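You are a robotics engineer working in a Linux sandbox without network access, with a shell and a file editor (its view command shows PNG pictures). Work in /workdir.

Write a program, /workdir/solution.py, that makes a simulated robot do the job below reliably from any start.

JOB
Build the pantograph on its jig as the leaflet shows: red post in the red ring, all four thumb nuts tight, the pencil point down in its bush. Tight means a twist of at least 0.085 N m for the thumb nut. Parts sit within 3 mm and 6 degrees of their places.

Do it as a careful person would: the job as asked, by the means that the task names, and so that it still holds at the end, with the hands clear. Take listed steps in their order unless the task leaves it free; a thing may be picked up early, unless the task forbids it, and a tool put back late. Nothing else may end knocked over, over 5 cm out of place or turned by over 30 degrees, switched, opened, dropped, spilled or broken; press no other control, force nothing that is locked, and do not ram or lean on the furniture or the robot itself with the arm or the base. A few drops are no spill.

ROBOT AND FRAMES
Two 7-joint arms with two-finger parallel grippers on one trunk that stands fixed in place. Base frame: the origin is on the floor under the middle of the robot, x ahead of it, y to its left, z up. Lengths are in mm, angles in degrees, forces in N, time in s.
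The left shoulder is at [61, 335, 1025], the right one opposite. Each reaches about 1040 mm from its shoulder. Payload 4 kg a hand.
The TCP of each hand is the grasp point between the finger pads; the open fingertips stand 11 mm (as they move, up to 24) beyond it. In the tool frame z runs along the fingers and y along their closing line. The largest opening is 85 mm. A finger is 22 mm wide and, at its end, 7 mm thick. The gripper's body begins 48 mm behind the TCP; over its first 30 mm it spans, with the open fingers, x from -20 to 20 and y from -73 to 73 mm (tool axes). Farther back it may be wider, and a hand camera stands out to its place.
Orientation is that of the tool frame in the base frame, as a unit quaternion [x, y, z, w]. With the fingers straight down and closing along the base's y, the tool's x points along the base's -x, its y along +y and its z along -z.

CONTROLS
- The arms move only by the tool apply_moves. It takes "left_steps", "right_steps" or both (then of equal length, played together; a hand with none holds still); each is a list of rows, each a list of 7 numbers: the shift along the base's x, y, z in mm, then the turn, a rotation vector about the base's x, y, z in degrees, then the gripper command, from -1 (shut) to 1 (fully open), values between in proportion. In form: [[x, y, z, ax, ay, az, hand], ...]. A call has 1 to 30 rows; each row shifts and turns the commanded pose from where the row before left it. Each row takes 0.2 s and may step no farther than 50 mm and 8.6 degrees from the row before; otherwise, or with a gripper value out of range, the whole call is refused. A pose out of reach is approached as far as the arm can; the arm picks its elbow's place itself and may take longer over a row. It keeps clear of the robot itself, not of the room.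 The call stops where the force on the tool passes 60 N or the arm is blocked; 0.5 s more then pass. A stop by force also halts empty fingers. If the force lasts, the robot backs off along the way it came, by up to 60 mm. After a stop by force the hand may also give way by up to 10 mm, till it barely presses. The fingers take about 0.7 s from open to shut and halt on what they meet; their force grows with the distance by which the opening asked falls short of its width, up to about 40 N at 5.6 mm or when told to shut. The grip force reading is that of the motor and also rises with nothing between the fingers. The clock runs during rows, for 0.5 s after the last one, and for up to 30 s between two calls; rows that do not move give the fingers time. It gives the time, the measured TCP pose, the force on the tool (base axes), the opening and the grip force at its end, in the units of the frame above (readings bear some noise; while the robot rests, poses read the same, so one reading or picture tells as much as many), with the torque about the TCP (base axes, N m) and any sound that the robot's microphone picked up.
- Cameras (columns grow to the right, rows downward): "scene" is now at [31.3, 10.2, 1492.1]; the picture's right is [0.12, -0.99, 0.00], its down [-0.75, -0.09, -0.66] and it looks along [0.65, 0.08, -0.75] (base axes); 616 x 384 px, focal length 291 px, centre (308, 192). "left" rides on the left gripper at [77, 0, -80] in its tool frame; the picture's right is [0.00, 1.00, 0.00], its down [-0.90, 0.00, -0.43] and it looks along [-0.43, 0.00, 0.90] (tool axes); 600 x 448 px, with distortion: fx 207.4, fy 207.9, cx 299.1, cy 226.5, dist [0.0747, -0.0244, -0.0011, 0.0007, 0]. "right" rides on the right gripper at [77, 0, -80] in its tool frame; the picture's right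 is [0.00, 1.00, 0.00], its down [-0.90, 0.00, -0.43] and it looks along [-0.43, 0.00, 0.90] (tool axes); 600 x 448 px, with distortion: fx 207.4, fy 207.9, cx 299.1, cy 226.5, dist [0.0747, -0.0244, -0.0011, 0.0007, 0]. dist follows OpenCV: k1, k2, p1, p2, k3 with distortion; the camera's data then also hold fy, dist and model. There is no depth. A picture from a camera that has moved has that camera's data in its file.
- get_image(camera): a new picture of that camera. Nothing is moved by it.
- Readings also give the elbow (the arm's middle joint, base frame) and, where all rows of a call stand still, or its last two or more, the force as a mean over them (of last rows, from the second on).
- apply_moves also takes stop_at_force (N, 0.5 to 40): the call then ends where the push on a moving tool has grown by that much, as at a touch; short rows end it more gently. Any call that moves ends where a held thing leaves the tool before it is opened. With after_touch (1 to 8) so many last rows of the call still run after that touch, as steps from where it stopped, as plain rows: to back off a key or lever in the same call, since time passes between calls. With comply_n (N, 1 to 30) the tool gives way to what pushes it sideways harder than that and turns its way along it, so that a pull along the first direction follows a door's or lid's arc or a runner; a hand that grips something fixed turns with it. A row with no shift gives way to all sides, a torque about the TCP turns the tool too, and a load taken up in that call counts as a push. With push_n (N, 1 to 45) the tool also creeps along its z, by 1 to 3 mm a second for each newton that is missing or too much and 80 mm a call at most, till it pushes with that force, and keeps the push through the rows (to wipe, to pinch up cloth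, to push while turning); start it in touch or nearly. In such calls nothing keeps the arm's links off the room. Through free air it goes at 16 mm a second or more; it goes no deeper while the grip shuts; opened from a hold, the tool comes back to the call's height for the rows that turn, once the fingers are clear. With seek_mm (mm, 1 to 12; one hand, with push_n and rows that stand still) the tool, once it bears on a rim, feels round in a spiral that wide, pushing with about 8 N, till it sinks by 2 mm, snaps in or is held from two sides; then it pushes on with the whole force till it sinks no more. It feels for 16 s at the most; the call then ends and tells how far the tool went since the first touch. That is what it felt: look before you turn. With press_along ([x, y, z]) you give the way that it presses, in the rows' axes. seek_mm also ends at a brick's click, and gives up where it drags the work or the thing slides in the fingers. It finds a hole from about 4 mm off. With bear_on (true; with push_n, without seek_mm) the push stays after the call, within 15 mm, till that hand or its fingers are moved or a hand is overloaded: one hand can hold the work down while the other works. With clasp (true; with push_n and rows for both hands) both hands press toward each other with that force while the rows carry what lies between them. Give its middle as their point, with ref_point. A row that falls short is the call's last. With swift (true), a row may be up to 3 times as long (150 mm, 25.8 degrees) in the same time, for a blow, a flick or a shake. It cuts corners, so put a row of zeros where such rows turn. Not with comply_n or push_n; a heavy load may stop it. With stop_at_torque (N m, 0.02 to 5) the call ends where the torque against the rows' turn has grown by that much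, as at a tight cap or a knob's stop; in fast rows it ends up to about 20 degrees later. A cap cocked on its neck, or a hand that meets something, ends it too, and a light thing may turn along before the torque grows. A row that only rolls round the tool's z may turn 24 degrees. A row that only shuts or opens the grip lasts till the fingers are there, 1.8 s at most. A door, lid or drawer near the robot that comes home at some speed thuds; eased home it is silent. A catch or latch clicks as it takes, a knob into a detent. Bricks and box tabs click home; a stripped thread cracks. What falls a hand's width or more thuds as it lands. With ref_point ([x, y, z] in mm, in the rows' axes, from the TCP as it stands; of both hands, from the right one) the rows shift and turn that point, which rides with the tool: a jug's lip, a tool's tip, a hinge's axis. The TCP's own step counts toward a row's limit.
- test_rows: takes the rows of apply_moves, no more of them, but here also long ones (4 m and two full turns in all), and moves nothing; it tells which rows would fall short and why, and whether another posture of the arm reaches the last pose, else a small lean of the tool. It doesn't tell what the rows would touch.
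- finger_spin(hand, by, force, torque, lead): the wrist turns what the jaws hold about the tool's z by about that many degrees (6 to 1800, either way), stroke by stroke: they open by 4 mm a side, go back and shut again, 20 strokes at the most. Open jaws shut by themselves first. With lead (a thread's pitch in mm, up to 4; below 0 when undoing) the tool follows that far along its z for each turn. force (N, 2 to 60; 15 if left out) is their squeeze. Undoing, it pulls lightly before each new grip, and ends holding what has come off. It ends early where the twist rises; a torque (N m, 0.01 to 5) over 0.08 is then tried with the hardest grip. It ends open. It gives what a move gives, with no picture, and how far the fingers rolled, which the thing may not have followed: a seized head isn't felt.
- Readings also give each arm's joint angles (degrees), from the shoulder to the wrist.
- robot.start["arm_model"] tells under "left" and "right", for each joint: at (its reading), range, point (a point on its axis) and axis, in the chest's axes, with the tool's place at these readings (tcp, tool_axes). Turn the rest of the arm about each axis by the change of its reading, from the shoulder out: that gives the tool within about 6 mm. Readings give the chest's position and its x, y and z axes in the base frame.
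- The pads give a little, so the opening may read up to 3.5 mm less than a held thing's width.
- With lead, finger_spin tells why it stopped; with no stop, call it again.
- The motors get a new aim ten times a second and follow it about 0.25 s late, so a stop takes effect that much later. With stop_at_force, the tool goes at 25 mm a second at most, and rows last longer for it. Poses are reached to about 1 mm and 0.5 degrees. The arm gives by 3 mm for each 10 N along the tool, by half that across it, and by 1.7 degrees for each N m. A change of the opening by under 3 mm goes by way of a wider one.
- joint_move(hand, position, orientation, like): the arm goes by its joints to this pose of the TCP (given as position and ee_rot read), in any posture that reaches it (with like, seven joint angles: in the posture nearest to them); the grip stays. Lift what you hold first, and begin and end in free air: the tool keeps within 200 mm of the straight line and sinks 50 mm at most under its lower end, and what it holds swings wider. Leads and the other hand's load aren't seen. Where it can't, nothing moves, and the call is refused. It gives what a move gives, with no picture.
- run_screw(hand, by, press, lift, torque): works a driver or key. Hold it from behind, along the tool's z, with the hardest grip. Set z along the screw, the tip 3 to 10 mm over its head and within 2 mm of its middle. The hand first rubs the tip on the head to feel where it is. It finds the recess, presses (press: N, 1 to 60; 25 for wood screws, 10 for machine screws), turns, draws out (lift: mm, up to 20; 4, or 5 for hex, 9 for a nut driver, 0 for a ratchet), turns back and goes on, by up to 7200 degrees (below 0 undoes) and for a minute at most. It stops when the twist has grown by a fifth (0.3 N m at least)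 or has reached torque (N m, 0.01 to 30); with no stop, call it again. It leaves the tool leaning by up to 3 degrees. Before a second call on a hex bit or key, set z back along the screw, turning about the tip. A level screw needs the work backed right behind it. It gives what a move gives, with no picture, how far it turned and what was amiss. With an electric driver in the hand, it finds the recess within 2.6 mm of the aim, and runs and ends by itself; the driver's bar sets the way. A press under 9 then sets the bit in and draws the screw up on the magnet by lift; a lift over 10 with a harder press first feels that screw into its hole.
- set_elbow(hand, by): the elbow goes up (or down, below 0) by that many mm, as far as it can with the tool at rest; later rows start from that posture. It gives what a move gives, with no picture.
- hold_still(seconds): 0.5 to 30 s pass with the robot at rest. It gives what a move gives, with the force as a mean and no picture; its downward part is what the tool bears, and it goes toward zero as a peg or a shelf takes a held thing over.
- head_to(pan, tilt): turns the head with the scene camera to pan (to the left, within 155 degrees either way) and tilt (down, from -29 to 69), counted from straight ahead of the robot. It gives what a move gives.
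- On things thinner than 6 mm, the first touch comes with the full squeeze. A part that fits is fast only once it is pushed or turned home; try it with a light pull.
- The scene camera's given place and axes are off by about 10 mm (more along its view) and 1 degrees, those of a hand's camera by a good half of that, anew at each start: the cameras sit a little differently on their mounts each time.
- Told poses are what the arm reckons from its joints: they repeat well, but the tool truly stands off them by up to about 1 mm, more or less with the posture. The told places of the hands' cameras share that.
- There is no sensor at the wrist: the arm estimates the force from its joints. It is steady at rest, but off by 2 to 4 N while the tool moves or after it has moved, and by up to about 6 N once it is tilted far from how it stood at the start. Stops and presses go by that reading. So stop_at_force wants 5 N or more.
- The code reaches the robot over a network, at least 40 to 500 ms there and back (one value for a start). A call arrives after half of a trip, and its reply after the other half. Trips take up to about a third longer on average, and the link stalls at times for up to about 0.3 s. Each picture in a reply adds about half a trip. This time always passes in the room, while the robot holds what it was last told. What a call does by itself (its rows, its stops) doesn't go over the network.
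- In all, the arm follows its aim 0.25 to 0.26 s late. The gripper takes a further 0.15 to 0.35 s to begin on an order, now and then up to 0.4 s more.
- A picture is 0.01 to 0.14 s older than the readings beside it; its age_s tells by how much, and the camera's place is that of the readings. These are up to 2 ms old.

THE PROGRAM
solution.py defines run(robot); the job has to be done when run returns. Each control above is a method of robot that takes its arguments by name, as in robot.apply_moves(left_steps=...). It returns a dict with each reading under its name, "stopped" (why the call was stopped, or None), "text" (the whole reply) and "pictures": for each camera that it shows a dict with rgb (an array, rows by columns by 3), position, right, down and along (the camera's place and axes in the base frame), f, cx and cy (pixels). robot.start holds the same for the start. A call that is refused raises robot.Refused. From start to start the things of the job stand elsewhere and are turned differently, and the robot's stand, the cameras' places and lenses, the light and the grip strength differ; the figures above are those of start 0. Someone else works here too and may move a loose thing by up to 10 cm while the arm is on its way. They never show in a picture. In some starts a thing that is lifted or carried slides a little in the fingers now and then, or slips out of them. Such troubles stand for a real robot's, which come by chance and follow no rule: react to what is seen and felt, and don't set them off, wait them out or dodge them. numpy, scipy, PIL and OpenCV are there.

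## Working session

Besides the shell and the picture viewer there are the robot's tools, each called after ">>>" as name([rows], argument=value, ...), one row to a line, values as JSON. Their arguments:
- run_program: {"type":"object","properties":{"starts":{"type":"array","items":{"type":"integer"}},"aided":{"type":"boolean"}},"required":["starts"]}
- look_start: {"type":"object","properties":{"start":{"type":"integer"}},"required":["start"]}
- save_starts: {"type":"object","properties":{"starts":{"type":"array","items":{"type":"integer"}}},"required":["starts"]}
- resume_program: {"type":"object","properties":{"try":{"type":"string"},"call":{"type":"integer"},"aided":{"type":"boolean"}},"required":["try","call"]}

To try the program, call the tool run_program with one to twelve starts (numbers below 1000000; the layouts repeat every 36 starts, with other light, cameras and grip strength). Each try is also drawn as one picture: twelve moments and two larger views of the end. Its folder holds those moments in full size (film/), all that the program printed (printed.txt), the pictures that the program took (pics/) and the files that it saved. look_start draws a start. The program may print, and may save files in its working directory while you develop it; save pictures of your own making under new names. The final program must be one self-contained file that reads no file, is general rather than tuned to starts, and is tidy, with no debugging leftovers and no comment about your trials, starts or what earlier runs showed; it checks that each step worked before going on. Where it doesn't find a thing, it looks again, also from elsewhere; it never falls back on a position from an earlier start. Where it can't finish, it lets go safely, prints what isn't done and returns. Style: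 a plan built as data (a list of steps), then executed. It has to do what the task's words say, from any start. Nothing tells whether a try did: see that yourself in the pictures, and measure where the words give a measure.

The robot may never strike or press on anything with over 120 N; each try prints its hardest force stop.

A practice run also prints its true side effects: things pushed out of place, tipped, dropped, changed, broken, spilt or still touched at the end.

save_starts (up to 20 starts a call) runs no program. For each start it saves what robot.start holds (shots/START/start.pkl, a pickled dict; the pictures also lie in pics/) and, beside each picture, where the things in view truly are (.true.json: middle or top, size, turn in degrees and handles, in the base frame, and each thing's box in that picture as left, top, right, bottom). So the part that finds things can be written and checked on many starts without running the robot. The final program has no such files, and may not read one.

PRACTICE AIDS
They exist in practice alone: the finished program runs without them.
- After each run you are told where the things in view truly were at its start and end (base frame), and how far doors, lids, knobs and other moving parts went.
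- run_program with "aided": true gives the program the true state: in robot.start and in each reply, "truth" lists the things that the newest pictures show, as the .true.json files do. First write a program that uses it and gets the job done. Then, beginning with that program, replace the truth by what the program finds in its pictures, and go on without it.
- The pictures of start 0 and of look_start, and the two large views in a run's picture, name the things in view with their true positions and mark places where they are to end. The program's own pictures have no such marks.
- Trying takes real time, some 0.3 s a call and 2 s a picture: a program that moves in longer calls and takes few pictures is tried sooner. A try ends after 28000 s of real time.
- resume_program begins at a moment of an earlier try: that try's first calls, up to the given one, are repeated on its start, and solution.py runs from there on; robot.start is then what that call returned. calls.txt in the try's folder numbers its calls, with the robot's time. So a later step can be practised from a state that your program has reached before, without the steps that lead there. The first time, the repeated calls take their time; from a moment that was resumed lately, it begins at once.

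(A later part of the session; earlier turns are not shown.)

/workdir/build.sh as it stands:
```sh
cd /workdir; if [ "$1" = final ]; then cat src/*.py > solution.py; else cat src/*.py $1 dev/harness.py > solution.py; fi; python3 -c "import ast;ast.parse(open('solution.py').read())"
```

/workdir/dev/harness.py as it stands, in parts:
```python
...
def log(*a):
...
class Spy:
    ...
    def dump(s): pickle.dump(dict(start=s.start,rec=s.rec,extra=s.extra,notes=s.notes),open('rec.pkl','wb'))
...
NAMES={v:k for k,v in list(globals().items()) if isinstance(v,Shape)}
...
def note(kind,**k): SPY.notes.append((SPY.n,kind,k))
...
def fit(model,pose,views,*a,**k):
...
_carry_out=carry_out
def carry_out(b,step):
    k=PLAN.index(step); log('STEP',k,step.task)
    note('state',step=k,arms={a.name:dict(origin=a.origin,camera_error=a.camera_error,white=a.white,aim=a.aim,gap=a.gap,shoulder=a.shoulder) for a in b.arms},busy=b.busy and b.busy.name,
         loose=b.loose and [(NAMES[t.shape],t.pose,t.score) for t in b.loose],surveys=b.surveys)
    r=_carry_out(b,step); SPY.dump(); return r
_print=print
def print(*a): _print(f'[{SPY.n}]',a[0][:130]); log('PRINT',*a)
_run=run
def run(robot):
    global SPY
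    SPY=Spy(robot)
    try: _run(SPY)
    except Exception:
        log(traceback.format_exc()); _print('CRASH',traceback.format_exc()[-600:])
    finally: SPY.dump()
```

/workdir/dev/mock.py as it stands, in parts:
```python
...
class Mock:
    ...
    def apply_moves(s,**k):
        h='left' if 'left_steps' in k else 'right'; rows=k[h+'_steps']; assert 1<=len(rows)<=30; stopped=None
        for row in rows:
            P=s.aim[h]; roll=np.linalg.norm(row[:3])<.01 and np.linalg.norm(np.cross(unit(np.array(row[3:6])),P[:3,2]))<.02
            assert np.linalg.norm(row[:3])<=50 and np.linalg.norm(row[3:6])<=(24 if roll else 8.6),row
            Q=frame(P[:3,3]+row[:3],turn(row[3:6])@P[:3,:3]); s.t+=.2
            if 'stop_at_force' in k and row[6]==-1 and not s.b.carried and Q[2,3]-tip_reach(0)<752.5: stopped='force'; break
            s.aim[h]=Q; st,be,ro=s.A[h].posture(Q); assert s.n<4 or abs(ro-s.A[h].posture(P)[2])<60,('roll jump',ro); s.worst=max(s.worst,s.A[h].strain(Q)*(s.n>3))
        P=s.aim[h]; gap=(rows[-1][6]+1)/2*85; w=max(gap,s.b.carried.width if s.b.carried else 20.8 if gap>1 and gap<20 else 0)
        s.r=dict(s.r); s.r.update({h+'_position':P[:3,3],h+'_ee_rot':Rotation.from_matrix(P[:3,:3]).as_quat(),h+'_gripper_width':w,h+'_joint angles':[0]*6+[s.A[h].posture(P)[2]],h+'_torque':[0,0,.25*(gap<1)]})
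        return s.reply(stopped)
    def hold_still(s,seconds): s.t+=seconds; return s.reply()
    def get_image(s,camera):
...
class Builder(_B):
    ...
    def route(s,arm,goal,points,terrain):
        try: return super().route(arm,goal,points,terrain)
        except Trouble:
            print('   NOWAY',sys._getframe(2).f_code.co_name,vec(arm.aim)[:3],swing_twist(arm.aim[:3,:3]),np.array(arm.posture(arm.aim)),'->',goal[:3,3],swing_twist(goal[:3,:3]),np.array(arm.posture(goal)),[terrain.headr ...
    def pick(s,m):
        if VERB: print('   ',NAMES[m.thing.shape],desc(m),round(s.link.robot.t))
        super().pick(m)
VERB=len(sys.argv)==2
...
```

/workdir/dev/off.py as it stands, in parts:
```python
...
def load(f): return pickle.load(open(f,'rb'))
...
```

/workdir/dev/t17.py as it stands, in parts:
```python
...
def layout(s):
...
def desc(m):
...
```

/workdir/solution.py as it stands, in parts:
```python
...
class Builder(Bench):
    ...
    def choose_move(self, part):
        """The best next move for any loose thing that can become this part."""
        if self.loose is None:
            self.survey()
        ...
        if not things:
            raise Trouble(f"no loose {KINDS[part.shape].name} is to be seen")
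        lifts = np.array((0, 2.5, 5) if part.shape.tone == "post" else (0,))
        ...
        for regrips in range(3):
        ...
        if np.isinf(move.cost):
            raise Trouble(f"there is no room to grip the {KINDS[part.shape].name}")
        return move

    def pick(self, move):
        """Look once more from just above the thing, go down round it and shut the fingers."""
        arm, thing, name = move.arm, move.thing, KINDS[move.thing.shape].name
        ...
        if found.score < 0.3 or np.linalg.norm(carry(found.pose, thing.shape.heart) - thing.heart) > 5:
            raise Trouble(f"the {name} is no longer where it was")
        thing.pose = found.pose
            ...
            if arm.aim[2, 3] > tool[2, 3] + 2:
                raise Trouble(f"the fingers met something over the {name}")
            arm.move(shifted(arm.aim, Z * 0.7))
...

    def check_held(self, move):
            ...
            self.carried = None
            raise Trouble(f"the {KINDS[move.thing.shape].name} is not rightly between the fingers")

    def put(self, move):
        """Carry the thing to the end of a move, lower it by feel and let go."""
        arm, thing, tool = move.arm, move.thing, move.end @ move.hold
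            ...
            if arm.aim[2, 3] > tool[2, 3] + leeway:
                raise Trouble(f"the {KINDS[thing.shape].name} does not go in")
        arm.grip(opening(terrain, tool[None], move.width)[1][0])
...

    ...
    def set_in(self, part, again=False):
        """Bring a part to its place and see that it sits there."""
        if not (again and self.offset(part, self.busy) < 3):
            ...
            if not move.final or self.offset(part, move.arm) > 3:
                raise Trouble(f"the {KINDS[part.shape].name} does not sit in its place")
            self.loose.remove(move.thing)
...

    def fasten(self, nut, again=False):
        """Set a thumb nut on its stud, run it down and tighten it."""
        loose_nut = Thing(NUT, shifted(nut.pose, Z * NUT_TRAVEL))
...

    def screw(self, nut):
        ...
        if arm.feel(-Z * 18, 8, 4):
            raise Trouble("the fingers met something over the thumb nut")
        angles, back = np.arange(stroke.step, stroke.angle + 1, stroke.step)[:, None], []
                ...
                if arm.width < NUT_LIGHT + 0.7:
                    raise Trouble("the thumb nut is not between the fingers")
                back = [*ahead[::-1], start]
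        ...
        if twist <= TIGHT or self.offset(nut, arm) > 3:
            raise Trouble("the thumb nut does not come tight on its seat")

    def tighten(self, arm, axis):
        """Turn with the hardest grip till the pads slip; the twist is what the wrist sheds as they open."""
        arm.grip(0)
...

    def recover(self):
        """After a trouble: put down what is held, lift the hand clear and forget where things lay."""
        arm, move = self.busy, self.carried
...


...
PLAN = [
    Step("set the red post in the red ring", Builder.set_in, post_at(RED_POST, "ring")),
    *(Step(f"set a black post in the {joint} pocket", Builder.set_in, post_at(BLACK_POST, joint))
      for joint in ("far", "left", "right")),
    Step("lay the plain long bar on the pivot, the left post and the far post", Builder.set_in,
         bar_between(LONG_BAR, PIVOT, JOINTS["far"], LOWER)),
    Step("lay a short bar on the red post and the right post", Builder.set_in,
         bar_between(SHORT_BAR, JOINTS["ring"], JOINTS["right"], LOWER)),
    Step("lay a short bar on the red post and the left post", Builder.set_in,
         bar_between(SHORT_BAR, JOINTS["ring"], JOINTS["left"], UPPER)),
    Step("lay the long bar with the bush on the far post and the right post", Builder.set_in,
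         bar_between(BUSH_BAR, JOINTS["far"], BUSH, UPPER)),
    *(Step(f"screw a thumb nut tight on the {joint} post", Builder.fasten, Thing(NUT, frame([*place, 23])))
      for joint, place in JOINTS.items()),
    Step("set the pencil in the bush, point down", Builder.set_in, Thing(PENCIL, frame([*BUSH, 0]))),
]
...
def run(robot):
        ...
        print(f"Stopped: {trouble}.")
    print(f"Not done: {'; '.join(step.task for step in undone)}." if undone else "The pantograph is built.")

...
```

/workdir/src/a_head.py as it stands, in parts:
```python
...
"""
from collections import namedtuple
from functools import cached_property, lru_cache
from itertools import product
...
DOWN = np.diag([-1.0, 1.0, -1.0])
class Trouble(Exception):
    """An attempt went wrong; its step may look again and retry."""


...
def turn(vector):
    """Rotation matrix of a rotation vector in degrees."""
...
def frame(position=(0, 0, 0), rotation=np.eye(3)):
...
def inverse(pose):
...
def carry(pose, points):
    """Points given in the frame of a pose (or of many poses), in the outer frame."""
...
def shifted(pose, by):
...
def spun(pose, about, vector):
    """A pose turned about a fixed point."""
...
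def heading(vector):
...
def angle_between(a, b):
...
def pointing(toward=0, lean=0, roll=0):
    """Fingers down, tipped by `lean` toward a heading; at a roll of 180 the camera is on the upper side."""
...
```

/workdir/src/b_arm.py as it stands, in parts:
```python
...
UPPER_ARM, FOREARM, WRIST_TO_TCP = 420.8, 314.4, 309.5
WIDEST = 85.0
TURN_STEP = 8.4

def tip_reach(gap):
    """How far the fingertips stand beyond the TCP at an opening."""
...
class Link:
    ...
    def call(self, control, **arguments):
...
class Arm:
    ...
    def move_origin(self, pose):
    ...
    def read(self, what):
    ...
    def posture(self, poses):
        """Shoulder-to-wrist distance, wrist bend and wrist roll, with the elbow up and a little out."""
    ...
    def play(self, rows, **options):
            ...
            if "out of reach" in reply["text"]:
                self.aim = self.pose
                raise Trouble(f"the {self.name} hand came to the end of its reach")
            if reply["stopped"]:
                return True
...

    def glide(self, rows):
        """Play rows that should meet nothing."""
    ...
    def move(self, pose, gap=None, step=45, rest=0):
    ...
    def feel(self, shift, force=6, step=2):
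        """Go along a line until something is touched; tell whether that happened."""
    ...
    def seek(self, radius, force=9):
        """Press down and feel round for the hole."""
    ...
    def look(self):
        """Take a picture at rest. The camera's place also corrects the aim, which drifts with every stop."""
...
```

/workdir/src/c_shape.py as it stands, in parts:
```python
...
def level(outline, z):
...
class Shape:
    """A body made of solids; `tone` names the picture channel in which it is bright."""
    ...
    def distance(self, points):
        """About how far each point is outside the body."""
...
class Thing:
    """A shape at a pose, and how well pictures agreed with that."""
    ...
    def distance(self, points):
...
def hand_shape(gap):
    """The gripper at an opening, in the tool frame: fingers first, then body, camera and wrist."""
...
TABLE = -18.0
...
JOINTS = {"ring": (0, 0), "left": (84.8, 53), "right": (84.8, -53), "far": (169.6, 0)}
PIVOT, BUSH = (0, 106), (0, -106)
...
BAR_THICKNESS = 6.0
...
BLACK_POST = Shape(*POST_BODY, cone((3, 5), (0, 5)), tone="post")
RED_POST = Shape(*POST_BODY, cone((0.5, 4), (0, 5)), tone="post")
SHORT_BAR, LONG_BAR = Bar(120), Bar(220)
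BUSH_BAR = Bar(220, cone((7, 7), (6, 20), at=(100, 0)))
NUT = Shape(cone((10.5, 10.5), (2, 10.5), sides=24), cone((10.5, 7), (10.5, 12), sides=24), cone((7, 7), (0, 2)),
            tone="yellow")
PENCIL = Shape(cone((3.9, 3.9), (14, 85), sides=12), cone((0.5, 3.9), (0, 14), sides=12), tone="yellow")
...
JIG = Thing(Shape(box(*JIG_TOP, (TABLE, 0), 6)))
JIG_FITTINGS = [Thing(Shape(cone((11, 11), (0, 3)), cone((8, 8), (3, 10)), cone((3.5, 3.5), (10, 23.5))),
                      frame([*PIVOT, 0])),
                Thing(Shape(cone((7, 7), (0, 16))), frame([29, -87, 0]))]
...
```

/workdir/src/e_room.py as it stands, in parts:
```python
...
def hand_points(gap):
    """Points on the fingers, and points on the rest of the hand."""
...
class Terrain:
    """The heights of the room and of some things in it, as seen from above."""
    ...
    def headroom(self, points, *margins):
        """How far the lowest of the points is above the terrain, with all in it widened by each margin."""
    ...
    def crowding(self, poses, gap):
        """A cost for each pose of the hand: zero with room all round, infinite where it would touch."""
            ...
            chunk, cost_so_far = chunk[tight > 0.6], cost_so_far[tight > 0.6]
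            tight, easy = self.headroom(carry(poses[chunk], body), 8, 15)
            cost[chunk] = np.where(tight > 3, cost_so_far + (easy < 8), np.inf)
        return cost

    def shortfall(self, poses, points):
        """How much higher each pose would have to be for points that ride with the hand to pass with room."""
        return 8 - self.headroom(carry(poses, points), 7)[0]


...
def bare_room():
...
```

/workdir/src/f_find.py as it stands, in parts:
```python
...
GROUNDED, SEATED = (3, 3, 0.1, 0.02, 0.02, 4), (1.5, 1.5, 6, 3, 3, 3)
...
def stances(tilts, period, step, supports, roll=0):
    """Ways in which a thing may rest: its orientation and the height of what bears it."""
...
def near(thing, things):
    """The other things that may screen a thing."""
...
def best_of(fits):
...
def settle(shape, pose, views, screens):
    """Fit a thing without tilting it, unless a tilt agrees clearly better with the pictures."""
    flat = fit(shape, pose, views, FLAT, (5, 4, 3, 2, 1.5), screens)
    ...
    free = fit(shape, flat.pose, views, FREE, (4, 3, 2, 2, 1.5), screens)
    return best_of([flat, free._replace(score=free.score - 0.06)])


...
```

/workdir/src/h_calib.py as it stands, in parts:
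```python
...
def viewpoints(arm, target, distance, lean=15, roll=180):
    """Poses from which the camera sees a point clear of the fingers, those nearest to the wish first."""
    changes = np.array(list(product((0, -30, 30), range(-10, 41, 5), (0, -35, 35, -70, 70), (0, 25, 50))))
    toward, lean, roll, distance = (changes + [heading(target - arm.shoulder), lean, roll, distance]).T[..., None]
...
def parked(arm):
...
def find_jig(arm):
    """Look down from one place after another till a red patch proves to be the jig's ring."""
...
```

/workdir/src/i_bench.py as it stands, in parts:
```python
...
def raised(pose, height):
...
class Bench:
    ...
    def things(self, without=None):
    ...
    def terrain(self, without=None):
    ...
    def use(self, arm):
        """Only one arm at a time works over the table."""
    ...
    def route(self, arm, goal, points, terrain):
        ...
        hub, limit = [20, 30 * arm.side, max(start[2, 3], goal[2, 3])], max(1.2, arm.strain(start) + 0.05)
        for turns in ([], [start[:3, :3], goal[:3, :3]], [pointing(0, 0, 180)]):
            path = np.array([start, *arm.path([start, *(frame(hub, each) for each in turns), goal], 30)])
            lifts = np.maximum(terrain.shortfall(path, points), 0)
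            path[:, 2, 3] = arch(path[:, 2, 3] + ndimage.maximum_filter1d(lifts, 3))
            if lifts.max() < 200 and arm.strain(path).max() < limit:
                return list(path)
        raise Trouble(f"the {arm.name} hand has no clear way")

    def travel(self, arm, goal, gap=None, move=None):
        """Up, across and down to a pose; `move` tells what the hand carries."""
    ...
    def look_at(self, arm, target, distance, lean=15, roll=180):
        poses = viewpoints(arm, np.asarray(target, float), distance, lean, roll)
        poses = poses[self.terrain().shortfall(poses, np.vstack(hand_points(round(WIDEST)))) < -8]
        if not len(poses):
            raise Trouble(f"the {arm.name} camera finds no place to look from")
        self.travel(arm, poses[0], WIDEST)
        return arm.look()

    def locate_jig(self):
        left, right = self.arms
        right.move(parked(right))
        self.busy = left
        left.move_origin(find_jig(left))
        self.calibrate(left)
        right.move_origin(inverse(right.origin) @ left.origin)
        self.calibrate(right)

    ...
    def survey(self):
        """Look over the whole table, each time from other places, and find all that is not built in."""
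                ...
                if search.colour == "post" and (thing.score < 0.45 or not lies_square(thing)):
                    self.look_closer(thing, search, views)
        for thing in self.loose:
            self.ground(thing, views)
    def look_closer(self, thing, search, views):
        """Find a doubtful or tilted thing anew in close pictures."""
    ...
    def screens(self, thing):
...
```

```bash
cd /workdir; rm -rf src_old; cp -r src src_old; python3 - <<'E'
import re
def sub(f,a,b):
    s=open(f).read(); assert s.count(a)==1,(f,a,s.count(a)); open(f,'w').write(s.replace(a,b))
sub('src/a_head.py','from collections import namedtuple\n','from collections import Counter, namedtuple\nfrom contextlib import suppress\n')
sub('src/a_head.py','''    """An attempt went wrong; its step may look again and retry."""
''','''    """An attempt went wrong; its task may look again and retry."""


class NoWay(Trouble):
    """The hand cannot get to a pose from where it is."""


class NoRoom(Trouble):
    """A part cannot be gripped where it lies."""


class Slipped(Trouble):
    """What the fingers held did not go along with them."""
''')
sub('src/b_arm.py','''            self.aim = self.pose
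            raise Trouble(f"the {self.name} hand was stopped: {self.link.reading['stopped']}")
''','''            self.aim, why = self.pose, self.link.reading["stopped"]
            raise (Slipped if "left the tool" in why else Trouble)(why)
''')
sub('src/e_room.py','''            tight, easy = self.headroom(carry(poses[chunk], body), 8, 15)
            cost[chunk] = np.where(tight > 3, cost_so_far + (easy < 8), np.inf)
''','''            tight, snug, easy = self.headroom(carry(poses[chunk], body), 4, 8, 15)
            cost[chunk] = np.where(tight > 2, cost_so_far + 3 * (snug < 3) + (easy < 8), np.inf)
''')
sub('src/e_room.py','''    def shortfall(self, poses, points):
        """How much higher each pose would have to be for points that ride with the hand to pass with room."""
        return 8 - self.headroom(carry(poses, points), 7)[0]
''','''    def shortfall(self, poses, points, margin):
        """How much higher each pose would have to be for points that ride with the hand to pass with a margin."""
        return 8 - self.headroom(carry(poses, points), margin)[0]
''')
sub('src/f_find.py','''    """Fit a thing without tilting it, unless a tilt agrees clearly better with the pictures."""''','''    """Fit a thing without tilting it, unless a clear tilt agrees clearly better with the pictures."""''')
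sub('src/f_find.py','''    return best_of([flat, free._replace(score=free.score - 0.06)])
''','''    tilted = np.radians(angle_between(flat.pose[2, :3], free.pose[2, :3])) * shape.radius > 2
    return best_of([flat, free._replace(score=free.score - 0.06)]) if tilted else flat
''')
sub('src/h_calib.py','range(-10, 41, 5)','range(-40, 41, 5)')
sub('src/i_bench.py','''        for turns in ([], [start[:3, :3], goal[:3, :3]], [pointing(0, 0, 180)]):
            path = np.array([start, *arm.path([start, *(frame(hub, each) for each in turns), goal], 30)])
            lifts = np.maximum(terrain.shortfall(path, points), 0)
''','''        for margin, turns in product((8, 2), ([], [start[:3, :3], goal[:3, :3]], [pointing(0, 0, 180)])):
            path = np.array([start, *arm.path([start, *(frame(hub, each) for each in turns), goal], 30)])
            lifts = np.maximum(terrain.shortfall(path, points, margin), 0)
''')
sub('src/i_bench.py','raise Trouble(f"the {arm.name} hand has no clear way")','raise NoWay(f"the {arm.name} hand has no clear way")')
sub('src/i_bench.py','''        poses = poses[self.terrain().shortfall(poses, np.vstack(hand_points(round(WIDEST)))) < -8]
        if not len(poses):
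            raise Trouble(f"the {arm.name} camera finds no place to look from")
        self.travel(arm, poses[0], WIDEST)
        return arm.look()
''','''        for pose in poses[self.terrain().shortfall(poses, np.vstack(hand_points(round(WIDEST))), 15) < -8][:20]:
            with suppress(NoWay):
                self.travel(arm, pose, WIDEST)
                return arm.look()
        raise NoWay(f"the {arm.name} camera finds no place to look from")
''')
sub('src/i_bench.py','''        left, right = self.arms
        right.move(parked(right))
        self.busy = left
        left.move_origin(find_jig(left))
''','''        left, right = self.arms
        if self.busy is None:
            right.move(parked(right))
        self.use(left)
        left.move_origin(inverse(left.origin))
        left.move_origin(find_jig(left))
''')
sub('src/i_bench.py','''                    self.look_closer(thing, search, views)
''','''                    with suppress(NoWay):
                        self.look_closer(thing, search, views)
''')
E
cat > src/g_plan.py <<'E'
# ---------------------------------------------------------------- planning how to grip and carry

# A pinch is a place for the pads, which close along y as turned by `rotation`: its middle and width, the x and z
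# ranges of the face that the pads meet, a cost, and whether the grip is sure enough to set the part in.
Pinch = namedtuple("Pinch", "spot width face cost sure rotation", defaults=(0, True, np.eye(3)))
Kind = namedtuple("Kind", "name pinches symmetries rests askew", defaults=([],))
Grips = namedtuple("Grips", "holds widths costs sure")
Move = namedtuple("Move", "cost thing arm hold width end final")

STEEPEST_LEAN = 58
PLAYS = {12: 0, 6: 1}  # by how much the fingers open beyond a part's width, and the cost of that
REGRIP_COST = 3.0
SPARE_SPOTS = [(12, -50), (12, 50), (85, 0), (150, -85), (150, 85), (85, -100), (85, 110), (60, 165)]


def spins(count):
    return frame(rotation=turn(Z * np.arange(count)[:, None] * 360 / count))


def bar_kind(name, spots, symmetrical=True):
    pinches = [Pinch((x, 0, 3), 20, ((-8, 8), (-3, 3)), abs(x - spots[0]) / 25, True, turn(Z * yaw))
               for x in spots for yaw in ([0] if symmetrical else [0, 180])]
    flips = spun(spins(2), [0, 0, BAR_THICKNESS / 2], X * 180)
    return Kind(name, pinches, np.vstack([spins(2), flips]) if symmetrical else spins(1), [(0, 360, 15)])


def corner_pinch(skew, tilt):
    """A pinch of a post's body that is not square to its faces."""
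    rotation = turn(X * skew) @ turn(Z * tilt)
    return Pinch((0, 0, 14), round(abs(rotation[:, 1]) @ [14, 14, 18]), ((-7, 7), (0, 0)),
                 abs(skew) / 40 + abs(tilt) / 8, False, rotation)


POST_PINCHES = [Pinch((0, 0, 14), 14, ((-7, 7), (-9, 9))),
                Pinch((0, 0, 30), 7, ((0, 0), (-6, 5)), 0.5, False),
                Pinch((0, 0, 30), 7, ((0, 0), (-6, 5)), 1, False, turn(Z * 45))]
POST_ASKEW = [*(corner_pinch(skew, tilt) for skew in range(-48, 49, 12) for tilt in (0, -12, 12)),
              *(Pinch((0, 0, 22.75), 45, ((0, 0), (0, 0)), 1, False, turn(X * skew)) for skew in (75, 90, 105))]
KINDS = {
    RED_POST: Kind("red post", POST_PINCHES, spins(4), [(90, 360, 30)], POST_ASKEW),
    BLACK_POST: Kind("black post", POST_PINCHES, spins(4), [(90, 360, 30), (0, 90, 30)], POST_ASKEW),
    SHORT_BAR: bar_kind("short bar", (0, -20, 20)),
    LONG_BAR: bar_kind("plain long bar", (0, -20, 20, -45, 45)),
    BUSH_BAR: bar_kind("long bar with the bush", (35, 20, 50, 0, 70), symmetrical=False),
    NUT: Kind("thumb nut", [Pinch((0, 0, 6), 21, ((0, 0), (-4, 4.5)))], spins(24), [(0, 1, 1), (90, 360, 30)]),
    PENCIL: Kind("pencil", [Pinch((0, 0, 70), 7.8, ((0, 0), (-8, 8)))], spins(24), [(90, 360, 30)]),
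}


@lru_cache(maxsize=None)
def grips(shape, askew=False):
    """Poses of the hand in a part's frame at which the pads bite well and nothing else of the hand meets the part."""
    found = []
    for pinch in KINDS[shape].pinches + KINDS[shape].askew * askew:
        face = np.array([(x, 0, z) for x in np.linspace(*pinch.face[0], 9) for z in np.linspace(*pinch.face[1], 13)])
        fingers, body = hand_points(round(pinch.width + 3))[0], Shape(*hand_shape(round(pinch.width)).solids[4:])
        for rotation in turn(Y * np.arange(0, 360, 7.5)[:, None]):
            across, _, along = (face @ rotation).T
            front = np.average(across, weights=np.exp((along.min() - along) / 3))
            for aside, depth in product((0, -5, 5), (2.5, 3.5, 5, 6.5, 8, 10, 13)):
                bite = np.minimum(along.min() + depth - along, 11 - abs(across - front - aside)).max()
                hold = frame(pinch.spot, pinch.rotation @ rotation) \
                    @ frame([front + aside, 0, along.min() + depth - tip_reach(pinch.width)])
                if bite > 2.4 and shape.distance(carry(hold, fingers)).min() > 1 \
                        and body.distance(carry(inverse(hold), shape.cloud)).min() > 1:
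                    found.append((hold, pinch.width, pinch.cost + (max(8 - bite, 0) / 3.5) ** 2, pinch.sure))
    return Grips(*map(np.array, zip(*found)))


def ease(arm, poses):
    """A cost for the arm's posture at each pose and a little above it; infinite beyond its reach."""
    strain = np.maximum(arm.strain(poses), arm.strain(shifted(poses, Z * 45)))
    lean, roll = angle_between(poses[..., :3, 2], -Z), arm.posture(poses)[2]
    cost = 1.5 * strain ** 2 + (lean / 45) ** 2 + abs(roll) / 400
    return np.where((strain < 1) & (lean < STEEPEST_LEAN), cost, np.inf)


def opening(terrain, tools, width):
    """For each pose of the hand round a part: the cost of its best opening, and that opening."""
    costs = np.array([cost + terrain.crowding(tools, round(width + play)) for play, cost in PLAYS.items()])
    return costs.min(0), np.round(width + np.array(list(PLAYS)))[costs.argmin(0)]


def station_costs(arms, terrain, shape, table, poses, wanted=True, extra=0):
    """For each arm and wanted grip: the least cost of holding a part at one of some poses or their twins, and that
    pose."""
    twins = KINDS[shape].symmetries
    costs = np.full((len(arms), len(poses), len(twins), len(table.holds)), np.inf)
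    poses = poses[:, None] @ twins
    which, twin, grip = np.nonzero((poses[..., 2, :3] @ table.holds[:, :3, 2].T < -0.5) & wanted)
    tools = poses[which, twin] @ table.holds[grip]
    cost = np.array([ease(arm, tools) for arm in arms])
    for width in set(table.widths):
        chosen = np.isfinite(cost.min(0)) & (table.widths[grip] == width)
        cost[:, chosen] += opening(terrain, tools[chosen], width)[0]
    costs[:, which, twin, grip] = cost
    costs = (costs + np.reshape(extra, (-1, 1, 1))).reshape(len(arms), -1, len(table.holds))
    return costs.min(1), poses.reshape(-1, 4, 4)[costs.argmin(1)]


def spare_poses(shape, terrain):
    """Poses at which a part can be put down for a while, lying firmly and clear of other things."""
    poses = []
    for spot in SPARE_SPOTS:
        floor = -terrain.headroom(level([spot], 0), 0)[0]
        for tilt, period, step in KINDS[shape].rests:
            for rotation, _ in stances([tilt], period, step, [0]):
                lift = floor - (shape.corners @ rotation[2]).min()
                pose = frame([*(spot - (rotation @ shape.heart)[:2]), lift], rotation)
                if min(abs(floor), abs(floor - TABLE)) < 0.5 < 1 + terrain.headroom(carry(pose, shape.cloud), 8)[0]:
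                    poses.append(pose)
    return np.reshape(poses, (-1, 4, 4))


def plan_move(arms, thing, terrain, goals, extra, regrips):
    """The cheapest first move on a thing's way to one of its goals, which cost `extra`.

    It may be put down on the way so many times, to be gripped anew or by the other hand.
    """
    table = grips(thing.shape)
    costs_at = partial(station_costs, arms, terrain, thing.shape, table)
    (onward, ends), (picks, starts) = costs_at(goals, table.sure, extra), costs_at(thing.pose[None])
    via, wanted = np.full(onward.shape, -1), (regrips > 1) | np.isfinite(np.minimum(picks, onward).min(0))
    spares = spare_poses(thing.shape, terrain) if regrips and np.isfinite(picks.min()) else []
    stops = [costs_at(pose[None], wanted)[0] for pose in spares]
    for _ in range(regrips):
        remaining = [REGRIP_COST + (table.costs + stop + onward).min() for stop in stops]
        for number, (stop, rest) in enumerate(zip(stops, remaining)):
            via[stop + rest < onward], onward = number, np.minimum(onward, stop + rest)
    totals = table.costs + picks + onward
    best = np.unravel_index(np.argmin(totals), totals.shape)
    if via[best] >= 0:
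        _, ends = costs_at(spares[via[best]][None], wanted)
    twin = inverse(thing.pose) @ starts[best]
    return Move(totals[best], thing, arms[best[0]], twin @ table.holds[best[1]], table.widths[best[1]],
                ends[best] @ inverse(twin), via[best] < 0)


def plan_rescue(arms, thing, terrain):
    """A move that takes a thing out of a tight spot with any grip, however askew, and lays it in the open."""
    table = grips(thing.shape, True)
    picks, starts = station_costs(arms, terrain, thing.shape, table, thing.pose[None])
    totals = 3 * REGRIP_COST + table.costs + picks
    best = np.unravel_index(np.argmin(totals), totals.shape)
    hold = inverse(thing.pose) @ starts[best] @ table.holds[best[1]]
    return to_spare(Move(totals[best], thing, arms[best[0]], hold, table.widths[best[1]], thing.pose, False), terrain)


def to_spare(move, terrain):
    """The same grip, ending at the handiest spare pose; if there is none, where the thing came from."""
    shape = move.thing.shape
    ends = np.vstack([move.thing.pose[None], *(spare_poses(shape, terrain)[:, None] @ KINDS[shape].symmetries)])
    costs = ease(move.arm, ends @ move.hold) + opening(terrain, ends @ move.hold, move.width)[0]
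    costs[0] = 100
    return move._replace(cost=move.cost + costs.min(), end=ends[np.argmin(costs)], final=False)


def best_move(arms, terrains, part):
    """The best next move for any of the things that can become a part; each comes with the terrain round it."""
    lifts = np.array((0, 2.5, 5) if part.shape.tone == "post" else (0,))
    goals, moves = shifted(part.pose, Z * lifts[:, None]), []
    for regrips in range(3):
        moves += [plan_move(arms, thing, terrain, goals, lifts / 4, regrips) for thing, terrain in terrains.items()]
        if min(move.cost for move in moves) < (regrips + 1) * (REGRIP_COST + 2):
            break
    else:
        moves += [plan_rescue(arms, thing, terrain) for thing, terrain in terrains.items()]
    return min(moves, key=lambda move: move.cost)


Stroke = namedtuple("Stroke", "cost arm arc angle")
NUT_OPEN, NUT_LIGHT = 28, 19


def plan_stroke(arms, terrain, nut):
    """The quickest way to turn a nut clockwise: an arm, the poses of its arc and the angle that they span."""
    strokes, axis = [], nut.pose[:3, 3]
    for arm in arms:
        for lean in (0, *range(8, 33, 4), *range(-8, -33, -4)):
            rotation = DOWN @ turn(Y * lean)
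            pad_spot = [np.clip(-0.3 * lean, -7, 7), 0, tip_reach(21)]
            pose = frame(axis + Z * (3 + abs(lean) / 20) - rotation @ pad_spot, rotation)
            ring = spun(pose, axis, -Z * np.arange(0, 360, 4)[:, None])
            costs = ease(arm, ring) + terrain.crowding(ring, NUT_OPEN)
            step = 8 if lean else 23
            for rows in range(4, 13):
                arcs = costs[(np.arange(90)[:, None] + np.arange(rows * step // 4 + 2)) % 90].max(1)
                arc = spun(ring[np.argmin(arcs)], axis, -Z * step * np.arange(rows + 1)[:, None])
                strokes.append(Stroke(arcs.min() + 25 * (rows + 5) / (rows * step), arm, arc, rows * step))
    return min(strokes, key=lambda stroke: stroke.cost)


E
sed -i 's/^from functools import cached_property, lru_cache$/from functools import cached_property, lru_cache, partial/' src/a_head.py
cat > dev/u5.py <<'E'
"""rescue coverage: the red post at its place with all four possible axis headings"""
__name__='x'
exec(open('dev/t17.py').read())
for s in map(int,sys.argv[1:]):
    A,loose,o=layout(s); arms=list(A.values()); red=[t for t in loose if t.shape is RED_POST][0]; P=red.pose.copy(); c=red.middle; out=f'{s} {c[:2]}'
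    for k in range(4):
        t0=time.time(); red.pose=spun(P,c,Z*90*k); T=Terrain([u for u in loose if u is not red],bare_room())
        if T.headroom(red.cloud,0)[0]<-3: out+=' | collides'; continue
        m=best_move(arms,{red:T},Thing(RED_POST,frame([0,0,-14])))
        out+=f' | h{heading(red.pose[:3,2]):.0f} {desc(m)} {time.time()-t0:.0f}s'
    print(out,flush=True)
E
time python3 dev/u5.py 4 12 17 23 16 8
```

```text
4 [ 229. -331.] | collides | h11 r11.6(w23 30v>30v @-1,-43,t90) 18s | collides | h-169 linf(w14 90>180) 1s
12 [ 177. -267.] | h164 r11.7(w45  8> 8 @78,12,t90) 2s | collides | h-16 r10.5(w45  0> 0 @78,12,t90) 2s | collides
17 [ 235. -226.] | collides | h116 r12.6(w24 14v>14v @-0,43,t90) 1s | collides | h-64 r14.4(w45  8> 8 @72,7,t90) 1s
23 [ 209. -335.] | h-96 r12.7(w22 23v>23v @12,-36,t90) 2s | h-6 r12.3(w23 23v>23v @-2,-50,t90) 2s | h84 r12.5(w23 30v>30v @12,-64,t90) 1s | h174 r9.0(w14 53>38v) 1s
16 [ 160. -299.] | h-122 r8.3(w14 15>15 @162,-78,t90) 2s | h-32 r7.3(w14  8> 8 @85,-114,t90) 3s | h58 r8.2(w14  8> 8 @5,-63,t90) 2s | h148 r4.0(w14 38>53v) 0s
8 [  47. -337.] | h-110 r5.6(w14 38>53v) 5s | h-20 r7.1(w14  0> 0 @5,-63,t90) 3s | h70 r4.2(w14 38>53v) 0s | h160 l3.9(w14 45>45v) 0s
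real	0m51.113s
user	0m50.044s
sys	0m0.647s
```

```bash
cd /workdir; cat > dev/u6.py <<'E'
__name__='x'
exec(open('dev/t17.py').read())
for s in (4,12,17,23):
    A,loose,o=layout(s); arms=list(A.values())
    r=load(f'runs/016_start{s}/rec.pkl')
    for n,k,x in [x for x in r['notes'] if x[1]=='survey'][:3]:
        th=[Thing(globals()[S],P) for S,P,_ in x['things']]; red=[t for t in th if t.shape is RED_POST][0]
        for drop in (0,1):
            T=Terrain([u for u in th if u is not red and not (drop and u.shape is BLACK_POST)],bare_room())
            m=best_move(arms,{red:T},Thing(RED_POST,frame([0,0,-14])))
            tool=red.pose@m.hold
            print(s,drop,desc(m),'crowd',opening(T,tool[None],m.width),'ease %.1f'%ease(m.arm,tool),'y in part',m.hold[:3,1],end=' || ')
        print()
rng=np.random.default_rng(0); bad=0; n=0
for s in (0,4,24,5):
    A,loose,o=layout(s); arms=list(A.values()); red=[t for t in loose if t.shape is RED_POST][0]
    T=Terrain([u for u in loose if u is not red and u.shape is not BLACK_POST],bare_room())
    for _ in range(25):
        while True:
            c=np.r_[rng.uniform(120,260),rng.uniform(-400,-200),-11]; R=turn(Z*rng.uniform(0,360))@turn(-X*90); red.pose=frame(c-R@RED_POST.middle,R)
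            if T.headroom(red.cloud,0)[0]>-.5: break
        m=plan_rescue(arms,red,T); n+=1
        if m.cost>50: bad+=1; print(s,'none',c[:2],heading(R[:,2]).round())
print(bad,n)
E
time python3 dev/u6.py
```

```text
4 0 r11.2(w22 30v>30v @12,-36,t90) crowd (array([0.]), array([34])) ease 0.6 y in part [-0.81  0.   -0.59] || 4 1 r14.7(w14 37v>38v @78,-88,t90) crowd (array([4.17]), array([26])) ease 1.9 y in part [-1.  0. -0.] || 
4 0 r11.2(w22 30v>30v @12,-36,t90) crowd (array([0.]), array([34])) ease 0.6 y in part [-0.81  0.   -0.59] || 4 1 r14.4(w14 37v>38v @78,-88,t90) crowd (array([4.17]), array([26])) ease 1.5 y in part [-1.  0.  0.] || 
4 0 r11.2(w22 30v>30v @12,-36,t90) crowd (array([0.]), array([34])) ease 0.6 y in part [-0.81  0.   -0.59] || 4 1 r11.2(w22 30v>30v @12,-36,t90) crowd (array([0.]), array([34])) ease 0.6 y in part [-0.81  0.   -0.59] || 
12 0 r11.7(w45  8> 8 @78,12,t90) crowd (array([1.]), array([57])) ease 0.3 y in part [-0.26  0.    0.97] || 12 1 r11.7(w45  8> 8 @78,12,t90) crowd (array([1.]), array([57])) ease 0.3 y in part [-0.26  0.    0.97] || 
12 0 r11.7(w45  8> 8 @78,12,t90) crowd (array([1.]), array([57])) ease 0.3 y in part [-0.26  0.    0.97] || 12 1 r11.7(w45  8> 8 @78,12,t90) crowd (array([1.]), array([57])) ease 0.3 y in part [-0.26  0.    0.97] || 
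12 0 r11.7(w45  8> 8 @78,12,t90) crowd (array([1.]), array([57])) ease 0.3 y in part [-0.26  0.    0.97] || 12 1 r11.7(w45  8> 8 @78,12,t90) crowd (array([1.]), array([57])) ease 0.3 y in part [-0.26  0.    0.97] || 
17 0 r12.9(w23 15v>15v @-0,-57,t90) crowd (array([1.4]), array([35])) ease 0.4 y in part [ 0.67 -0.    0.74] || 17 1 r12.9(w23 15v>15v @-0,-57,t90) crowd (array([1.4]), array([35])) ease 0.4 y in part [ 0.67 -0.    0.74] || 
17 0 r12.4(w23 15v>15v @-0,-57,t90) crowd (array([1.4]), array([35])) ease 0.4 y in part [ 0.67 -0.    0.74] || 17 1 r12.4(w23 15v>15v @-0,-57,t90) crowd (array([1.4]), array([35])) ease 0.4 y in part [ 0.67 -0.    0.74] || 
17 0 r13.9(w25 14v>14v @71,-100,t90) crowd (array([1.4]), array([37])) ease 0.4 y in part [ 0.65 -0.21  0.73] || 17 1 r13.9(w25 14v>14v @71,-100,t90) crowd (array([1.4]), array([37])) ease 0.4 y in part [ 0.65 -0.21  0.73] || 
23 0 r12.3(w23 22v>23v @12,-36,t90) crowd (array([1.]), array([35])) ease 0.5 y in part [-0.67  0.   -0.74] || 23 1 r12.3(w23 22v>23v @12,-36,t90) crowd (array([1.]), array([35])) ease 0.5 y in part [-0.67  0.   -0.74] || 
23 0 r12.5(w23 22v>23v @12,-36,t90) crowd (array([1.]), array([35])) ease 0.7 y in part [-0.67  0.   -0.74] || 23 1 r12.5(w23 22v>23v @12,-36,t90) crowd (array([1.]), array([35])) ease 0.7 y in part [-0.67  0.   -0.74] || 
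24 none [ 201.2  -361.78] 81.0
1 100
real	2m50.371s
user	2m18.035s
sys	0m1.868s
```

```bash
cd /workdir; python3 - <<'E'
def sub(f,a,b):
    s=open(f).read(); assert s.count(a)==1,(f,a,s.count(a)); open(f,'w').write(s.replace(a,b))
sub('src/g_plan.py','''    else:
        moves += [plan_rescue''','''    if min(move.cost for move in moves) > RESCUE_COST:
        moves += [plan_rescue''')
sub('src/g_plan.py','totals = 3 * REGRIP_COST + table.costs + picks','totals = RESCUE_COST + table.costs + picks')
sub('src/g_plan.py','REGRIP_COST = 3.0\n','REGRIP_COST, RESCUE_COST, FUTILE = 3, 9, 100\n')
sub('src/g_plan.py','costs[0] = 100','costs[0] = FUTILE')
E
cat > src/j_job.py <<'E'
# ---------------------------------------------------------------- building

HOVER = 45
NUT_TRAVEL = 6.0  # from resting on the stud to seated, at a pitch of 1 mm
TIGHT = 0.13


class Builder(Bench):
    """The skills that the plan calls."""

    def __init__(self, robot):
        super().__init__(robot)
        self.carried = None

    def choose_move(self, part):
        if self.loose is None:
            self.survey()
        terrains = {thing: self.terrain(thing) for thing in self.loose if thing.shape is part.shape}
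        if not terrains:
            raise Trouble(f"no loose {KINDS[part.shape].name} is to be seen")
        move = best_move(self.arms, terrains, part)
        if move.cost >= FUTILE:
            raise NoRoom(f"there is no room to grip the {KINDS[part.shape].name}")
        return move

    def pick(self, move):
        """Look once more from just above the thing, go down round it and shut the fingers."""
        arm, thing, name = move.arm, move.thing, KINDS[move.thing.shape].name
        terrain, tool = self.terrain(thing), thing.pose @ move.hold
        hovers = np.array([tool @ frame(-Z * HOVER), shifted(tool, Z * HOVER)])
        gap = opening(terrain, tool[None], move.width)[1][0]
        self.travel(arm, hovers[np.argmin(terrain.crowding(hovers, gap) + [0, 1])], gap)
        found = fit(thing.shape, thing.pose, [arm.look()], GROUNDED, (6, 4, 3, 2, 1.5), self.screens(thing))
        if found.score < 0.3 or np.linalg.norm(carry(found.pose, thing.shape.heart) - thing.heart) > 5:
            raise Trouble(f"the {name} is no longer where it was")
        thing.pose = found.pose
        tool = thing.pose @ move.hold
        arm.move(raised(tool, arm.aim[2, 3]), step=15)
        arm.move(shifted(tool, Z * 22), step=10, rest=1)
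        if arm.feel(-Z * 22, 8, 4):
            if arm.aim[2, 3] > tool[2, 3] + 2:
                raise Trouble(f"the fingers met something over the {name}")
            arm.move(shifted(arm.aim, Z * 0.7))
        arm.grip(0)
        self.check_held(move)
        self.carried = move

    @staticmethod
    def check_held(move):
        """On the way to its place a part has to be held by the very faces that were meant."""
        if not (move.width - 2.2 if move.final else EMPTY) < move.arm.width < move.width + 2.2:
            raise Trouble(f"the {KINDS[move.thing.shape].name} is not rightly between the fingers")

    def put(self, move):
        """Carry the thing to the end of a move, lower it by feel and let go."""
        arm, thing, tool = move.arm, move.thing, move.end @ move.hold
        terrain = self.terrain(thing)
        above = 7 + max(0, -terrain.headroom(carry(move.end, thing.shape.cloud), 5)[0])
        self.travel(arm, shifted(tool, Z * above), move=move)
        self.check_held(move)
        arm.look()
        arm.move(shifted(tool, Z * above), rest=1)
        beyond, leeway = (4, 1.2) if thing.shape is NUT else (0.5, 3)
        if arm.feel(-Z * (above + beyond), 7) and move.final and arm.aim[2, 3] > tool[2, 3] + leeway:
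            arm.seek(3)
            if arm.aim[2, 3] > tool[2, 3] + leeway:
                raise Trouble(f"the {KINDS[thing.shape].name} does not go in")
        self.carried, thing.pose = None, move.end
        arm.grip(opening(terrain, tool[None], move.width)[1][0])
        arm.move(shifted(arm.aim, Z * HOVER), step=9, rest=2)

    def offset(self, part, arm):
        """How far from its place slanting views from both sides show a part; infinite if it is not there."""
        views = [self.look_at(arm, part.middle + Y * side, 145 + part.shape.radius / 2) for side in (-110, 110)]
        found = best_of(fit(part.shape, shifted(part.pose, Z * lift), views, SEATED, (5, 4, 3, 2, 1.5),
                            near(part, [JIG, *JIG_FITTINGS, *self.built])) for lift in (0, 6, 12))
        shifts = carry(found.pose, part.shape.corners) - carry(part.pose, part.shape.corners)
        return np.linalg.norm(shifts, axis=1).max() if found.score > 0.35 else np.inf

    def set_in(self, part, again=False):
        """Bring a part to its place and see that it sits there."""
        if not (again and self.offset(part, self.busy) < 3):
            for _ in range(4):
                move = self.choose_move(part)
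                self.pick(move)
                self.put(move)
                if move.final:
                    break
            if not move.final or self.offset(part, move.arm) > 3:
                raise Trouble(f"the {KINDS[part.shape].name} does not sit in its place")
            self.loose.remove(move.thing)
        self.built.append(part)

    def fasten(self, nut, again=False):
        """Set a thumb nut on its stud, run it down and tighten it."""
        if not (again and self.offset(nut, self.busy) < NUT_TRAVEL + 4):
            self.set_in(Thing(NUT, shifted(nut.pose, Z * NUT_TRAVEL)))
            self.built.pop()
        self.screw(nut)
        self.built.append(nut)

    def screw(self, nut):
        """Run a nut down with a light grip, which slips on a seated nut, and then tighten it."""
        _, arm, arc, angle = plan_stroke(self.arms, self.terrain(), nut)
        self.travel(arm, shifted(arc[0], Z * 24), NUT_OPEN)
        arm.look()
        arm.move(shifted(arc[0], Z * 24))
        if arm.feel(-Z * 24, 8, 4):
            raise Trouble("the fingers met something over the thumb nut")
        for turns in (NUT_TRAVEL + 0.4, 1.5, 1.5, 3):
            try:
                for _ in range(int(np.ceil(turns * 360 / angle))):
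                    arm.glide(arm.rows(arc, NUT_LIGHT) + arm.rows(arc[::-1], NUT_OPEN))
            except Slipped:
                rewind(arm, arc)
            twist = self.tighten(arm, nut)
            rewind(arm, arc)
            if twist > TIGHT:
                break
        arm.move(shifted(arm.aim, Z * HOVER), step=9)
        if twist <= TIGHT or self.offset(nut, arm) > 3:
            raise Trouble("the thumb nut does not come tight on its seat")

    def tighten(self, arm, nut):
        """Turn with the hardest grip till the pads slip; the twist is what the wrist sheds as they open."""
        if abs(arm.grip(0) - NUT_WIDTH) > 2.2:
            raise Trouble("the thumb nut is not between the fingers")
        with suppress(Slipped):
            arm.glide(arm.rows(spun(arm.aim, nut.middle, -Z * np.arange(4, 33, 4)[:, None])))
        self.link.call("hold_still", seconds=0.8)
        loaded = arm.read("torque")[2]
        arm.grip(NUT_OPEN)
        self.link.call("hold_still", seconds=0.8)
        return loaded - arm.read("torque")[2]

    def recover(self):
        """After a trouble: put down what is held, lift the hand clear and forget where things lay."""
        arm, move = self.busy, self.carried
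        if move and arm.grip(0) > EMPTY:
            try:
                self.put(to_spare(move._replace(width=round(arm.width)), self.terrain(move.thing)))
            except Trouble:
                if arm.grip(0) > EMPTY:
                    arm.feel(-Z * (arm.aim[2, 3] - TABLE), 7, 4)
        self.carried, self.loose = None, None
        arm.grip(min(max(arm.gap, arm.width + 6), WIDEST))
        arm.move(raised(arm.aim, min(arm.aim[2, 3] + HOVER, 120)), step=9)


def rewind(arm, arc):
    """Open the fingers and go back along an arc to its beginning."""
    reached = np.argmin(np.linalg.norm(arc - arm.aim, axis=(1, 2)))
    arm.glide(arm.rows([arm.aim, *arm.path([arm.aim, arc[reached]]), *arc[reached::-1]], NUT_OPEN))


# ---------------------------------------------------------------- the plan

def post_at(shape, joint):
    return Thing(shape, frame([*JOINTS[joint], -14]))


def bar_between(shape, start, end, height):
    return Thing(shape, frame([*np.add(start, end) / 2, height], turn(Z * heading(np.subtract(end, start)))))


Task = namedtuple("Task", "words skill part")
LOWER, UPPER = 10, 16

# The steps of the leaflet. Within a step the order of the tasks is free.
PLAN = [
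    [Task("find the jig", Builder.locate_jig, JIG)],
    [Task("set the red post in the red ring", Builder.set_in, post_at(RED_POST, "ring")),
     *(Task(f"set a black post in the {joint} pocket", Builder.set_in, post_at(BLACK_POST, joint))
       for joint in ("far", "left", "right"))],
    [Task("lay the plain long bar on the pivot, the left post and the far post", Builder.set_in,
          bar_between(LONG_BAR, PIVOT, JOINTS["far"], LOWER)),
     Task("lay a short bar on the red post and the right post", Builder.set_in,
          bar_between(SHORT_BAR, JOINTS["ring"], JOINTS["right"], LOWER))],
    [Task("lay a short bar on the red post and the left post", Builder.set_in,
          bar_between(SHORT_BAR, JOINTS["ring"], JOINTS["left"], UPPER)),
     Task("lay the long bar with the bush on the far post and the right post", Builder.set_in,
          bar_between(BUSH_BAR, JOINTS["far"], BUSH, UPPER))],
    [Task(f"screw a thumb nut tight on the {joint} post", Builder.fasten, Thing(NUT, frame([*place, 23])))
     for joint, place in JOINTS.items()],
    [Task("set the pencil in the bush, point down", Builder.set_in, Thing(PENCIL, frame([*BUSH, 0])))],
]
ATTEMPTS = 8


def carry_out(builder, step):
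    """Try each task of a step till its check says that it is done; return those that are not."""
    todo, troubles = list(step), Counter()
    while todo and troubles[todo[0]] < ATTEMPTS:
        task = todo[0]
        try:
            if troubles[task]:
                builder.recover()
            task.skill(builder, task.part, again=troubles[task] > 0)
            todo.pop(0)
        except Trouble as trouble:
            print(f"Trying to {task.words}: {trouble}.")
            troubles[task] += 1
            if isinstance(trouble, NoRoom):
                todo.append(todo.pop(0))
    return todo


def run(robot):
    builder, undone = Builder(robot), []
    for step in PLAN:
        undone += step if undone else carry_out(builder, step)
    try:
        if undone:
            builder.recover()
        builder.use(None)
    except Trouble as trouble:
        print(f"Taking the hands away: {trouble}.")
    print(f"Not done: {'; '.join(task.words for task in undone)}." if undone else "The pantograph is built.")
E
python3 - <<'E'
def sub(f,a,b):
    s=open(f).read(); assert s.count(a)==1,(f,a,s.count(a)); open(f,'w').write(s.replace(a,b))
sub('/workdir/src/b_arm.py','WIDEST = 85.0\n','WIDEST, EMPTY = 85.0, 3.0\n')
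sub('/workdir/src/g_plan.py','NUT_OPEN, NUT_LIGHT = 28, 19\n','NUT_WIDTH, NUT_OPEN, NUT_LIGHT = 21, 28, 19\n')
sub('/workdir/src/g_plan.py','tip_reach(21)]','tip_reach(NUT_WIDTH)]')
sub('/workdir/src/i_bench.py','''    def locate_jig(self):
        left, right = self.arms
        if self.busy is None:
            right.move(parked(right))
        self.use(left)
''','''    def locate_jig(self, jig, again=False):
        """Find the jig with the left camera, and then with both cameras more exactly."""
        left, right = self.arms
        if not again:
            self.busy = left
            right.move(parked(right))
        self.use(left)
''')
E
```

```text
(no output)
```

```bash
cd /workdir; python3 - <<'E'
def sub(f,a,b):
    s=open(f).read(); assert s.count(a)==1,(f,a,s.count(a)); open(f,'w').write(s.replace(a,b))
sub('dev/mock.py',"w=max(gap,s.b.carried.width if s.b.carried else 20.8 if gap>1 and gap<20 else 0)","w=max(gap,s.b.held if gap<1 else 20.8 if gap<20 else 0)")
sub('dev/mock.py',"r.b=s\n","r.b=s; s.held=0\n    def screw(s,n): s.held=20.8; super().screw(n)\n")
sub('dev/mock.py',"        super().pick(m)","        s.held=m.width; super().pick(m)")
sub('dev/mock.py',"and not s.b.carried and","and not s.b.held and")
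sub('dev/mock.py',"[terrain.headroom(carry(p,points),10)[0] for p in (arm.aim,goal)]","[terrain.headroom(carry(p,points),2)[0] for p in (arm.aim,goal)]")
sub('dev/harness.py','''    k=PLAN.index(step); log('STEP',k,step.task)
    note('state',step=k,arms={a.name:dict(origin=a.origin,camera_error=a.camera_error,white=a.white,aim=a.aim,gap=a.gap,shoulder=a.shoulder) for a in b.arms},busy=b.busy and b.busy.name,
         loose=b.loose and [(NAMES[t.shape],t.pose,t.score) for t in b.loose],surveys=b.surveys)
    r=_carry_out(b,step); SPY.dump(); return r
''','''    r=_carry_out(b,step); SPY.dump(); return r
ALL=[t for st in PLAN for t in st]
def spied(task):
    def skill(b,part,again=False):
        k=[t.words for t in ALL].index(task.words); log('TASK',k,task.words,'AGAIN'*again)
        note('state',step=k,again=again,arms={a.name:dict(origin=a.origin,camera_error=a.camera_error,white=a.white,aim=a.aim,gap=a.gap,shoulder=a.shoulder) for a in b.arms},busy=b.busy and b.busy.name,
             loose=b.loose and [(NAMES[t.shape],t.pose,t.score) for t in b.loose],built=[(NAMES[t.shape],t.pose) for t in b.built],surveys=b.surveys)
        if k in PROBE and not again: log('EMPTY'); b.offset(part,b.busy)
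        task.skill(b,part,again=again)
    return task._replace(skill=skill)
PLAN=[[spied(t) for t in st if ALL.index(t) not in globals().get('SKIP',())] for st in PLAN]
PROBE=globals().get('PROBE',())
''')
sub('dev/harness.py',"def print(*a): _print(f'[{SPY.n}]',a[0][:130]); log('PRINT',*a)","def print(*a): _print(f'[{SPY.n}]',a[0][-70:]); log('PRINT',*a)")
E
(python3 dev/mock.py 4 12 8 6 & python3 dev/mock.py 23 17 24 5; wait) 2>&1 | cut -c1-300
```

```text
start 23 The pantograph is built.
   sim 952s calls 309 pics 88 strain 1.04 cpu 81
start 4    NOWAY put [ 223.8 -319.2   11.8] (array([-20.45, -21.94,   0.  ]), np.float64(-43.001123287594254)) [609.05  52.18  80.1 ] -> [  9.08 -45.75  36.75] (array([-24.27, -17.63,   0.  ]), np.float64(-54.00000000000002)) [617.81  74.43  49.18] [np.float64(-2013.706311682109), np.float64(7.0)]
Trying to set the red post in the red ring: the right hand has no clear way.
   NOWAY put [ 223.8 -319.2   11.8] (array([-20.45, -21.94,   0.  ]), np.float64(-43.001123287594254)) [609.05  52.18  80.1 ] -> [  9.08 -45.75  36.75] (array([-24.27, -17.63,   0.  ]), np.float64(-54.00000000000002)) [617.81  74.43  49.18] [np.float64(-2013.706311682109), np.float64(7.0)]
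The pantograph is built.
   sim 833s calls 290 pics 95 strain 0.32 cpu 86
start 17 The pantograph is built.
   sim 847s calls 300 pics 90 strain 0.32 cpu 43
start 12 The pantograph is built.
   sim 929s calls 306 pics 88 strain 0.19 cpu 40
start 24 The pantograph is built.
   sim 1026s calls 324 pics 88 strain 0.76 cpu 29
start 8    NOWAY put [  43.3 -347.2   12.1] (array([ 35.27, -12.8 ,   0.  ]), np.float64(-110.02082584622181)) [492.04  29.83 114.95] -> [-23.08  -0.    40.59] (array([ -0. , -52.5,   0. ]), np.float64(-3.4281848478063165e-31)) [498.81  60.39  39.06] [np.float64(0.023439110470707902), np.float64(7.0
Trying to set the red post in the red ring: the right hand has no clear way.
The pantograph is built.
   sim 845s calls 293 pics 96 strain 0.92 cpu 40
start 5 The pantograph is built.
   sim 827s calls 289 pics 88 strain 0.26 cpu 43
start 6 The pantograph is built.
   sim 958s calls 316 pics 93 strain 0.74 cpu 41
```

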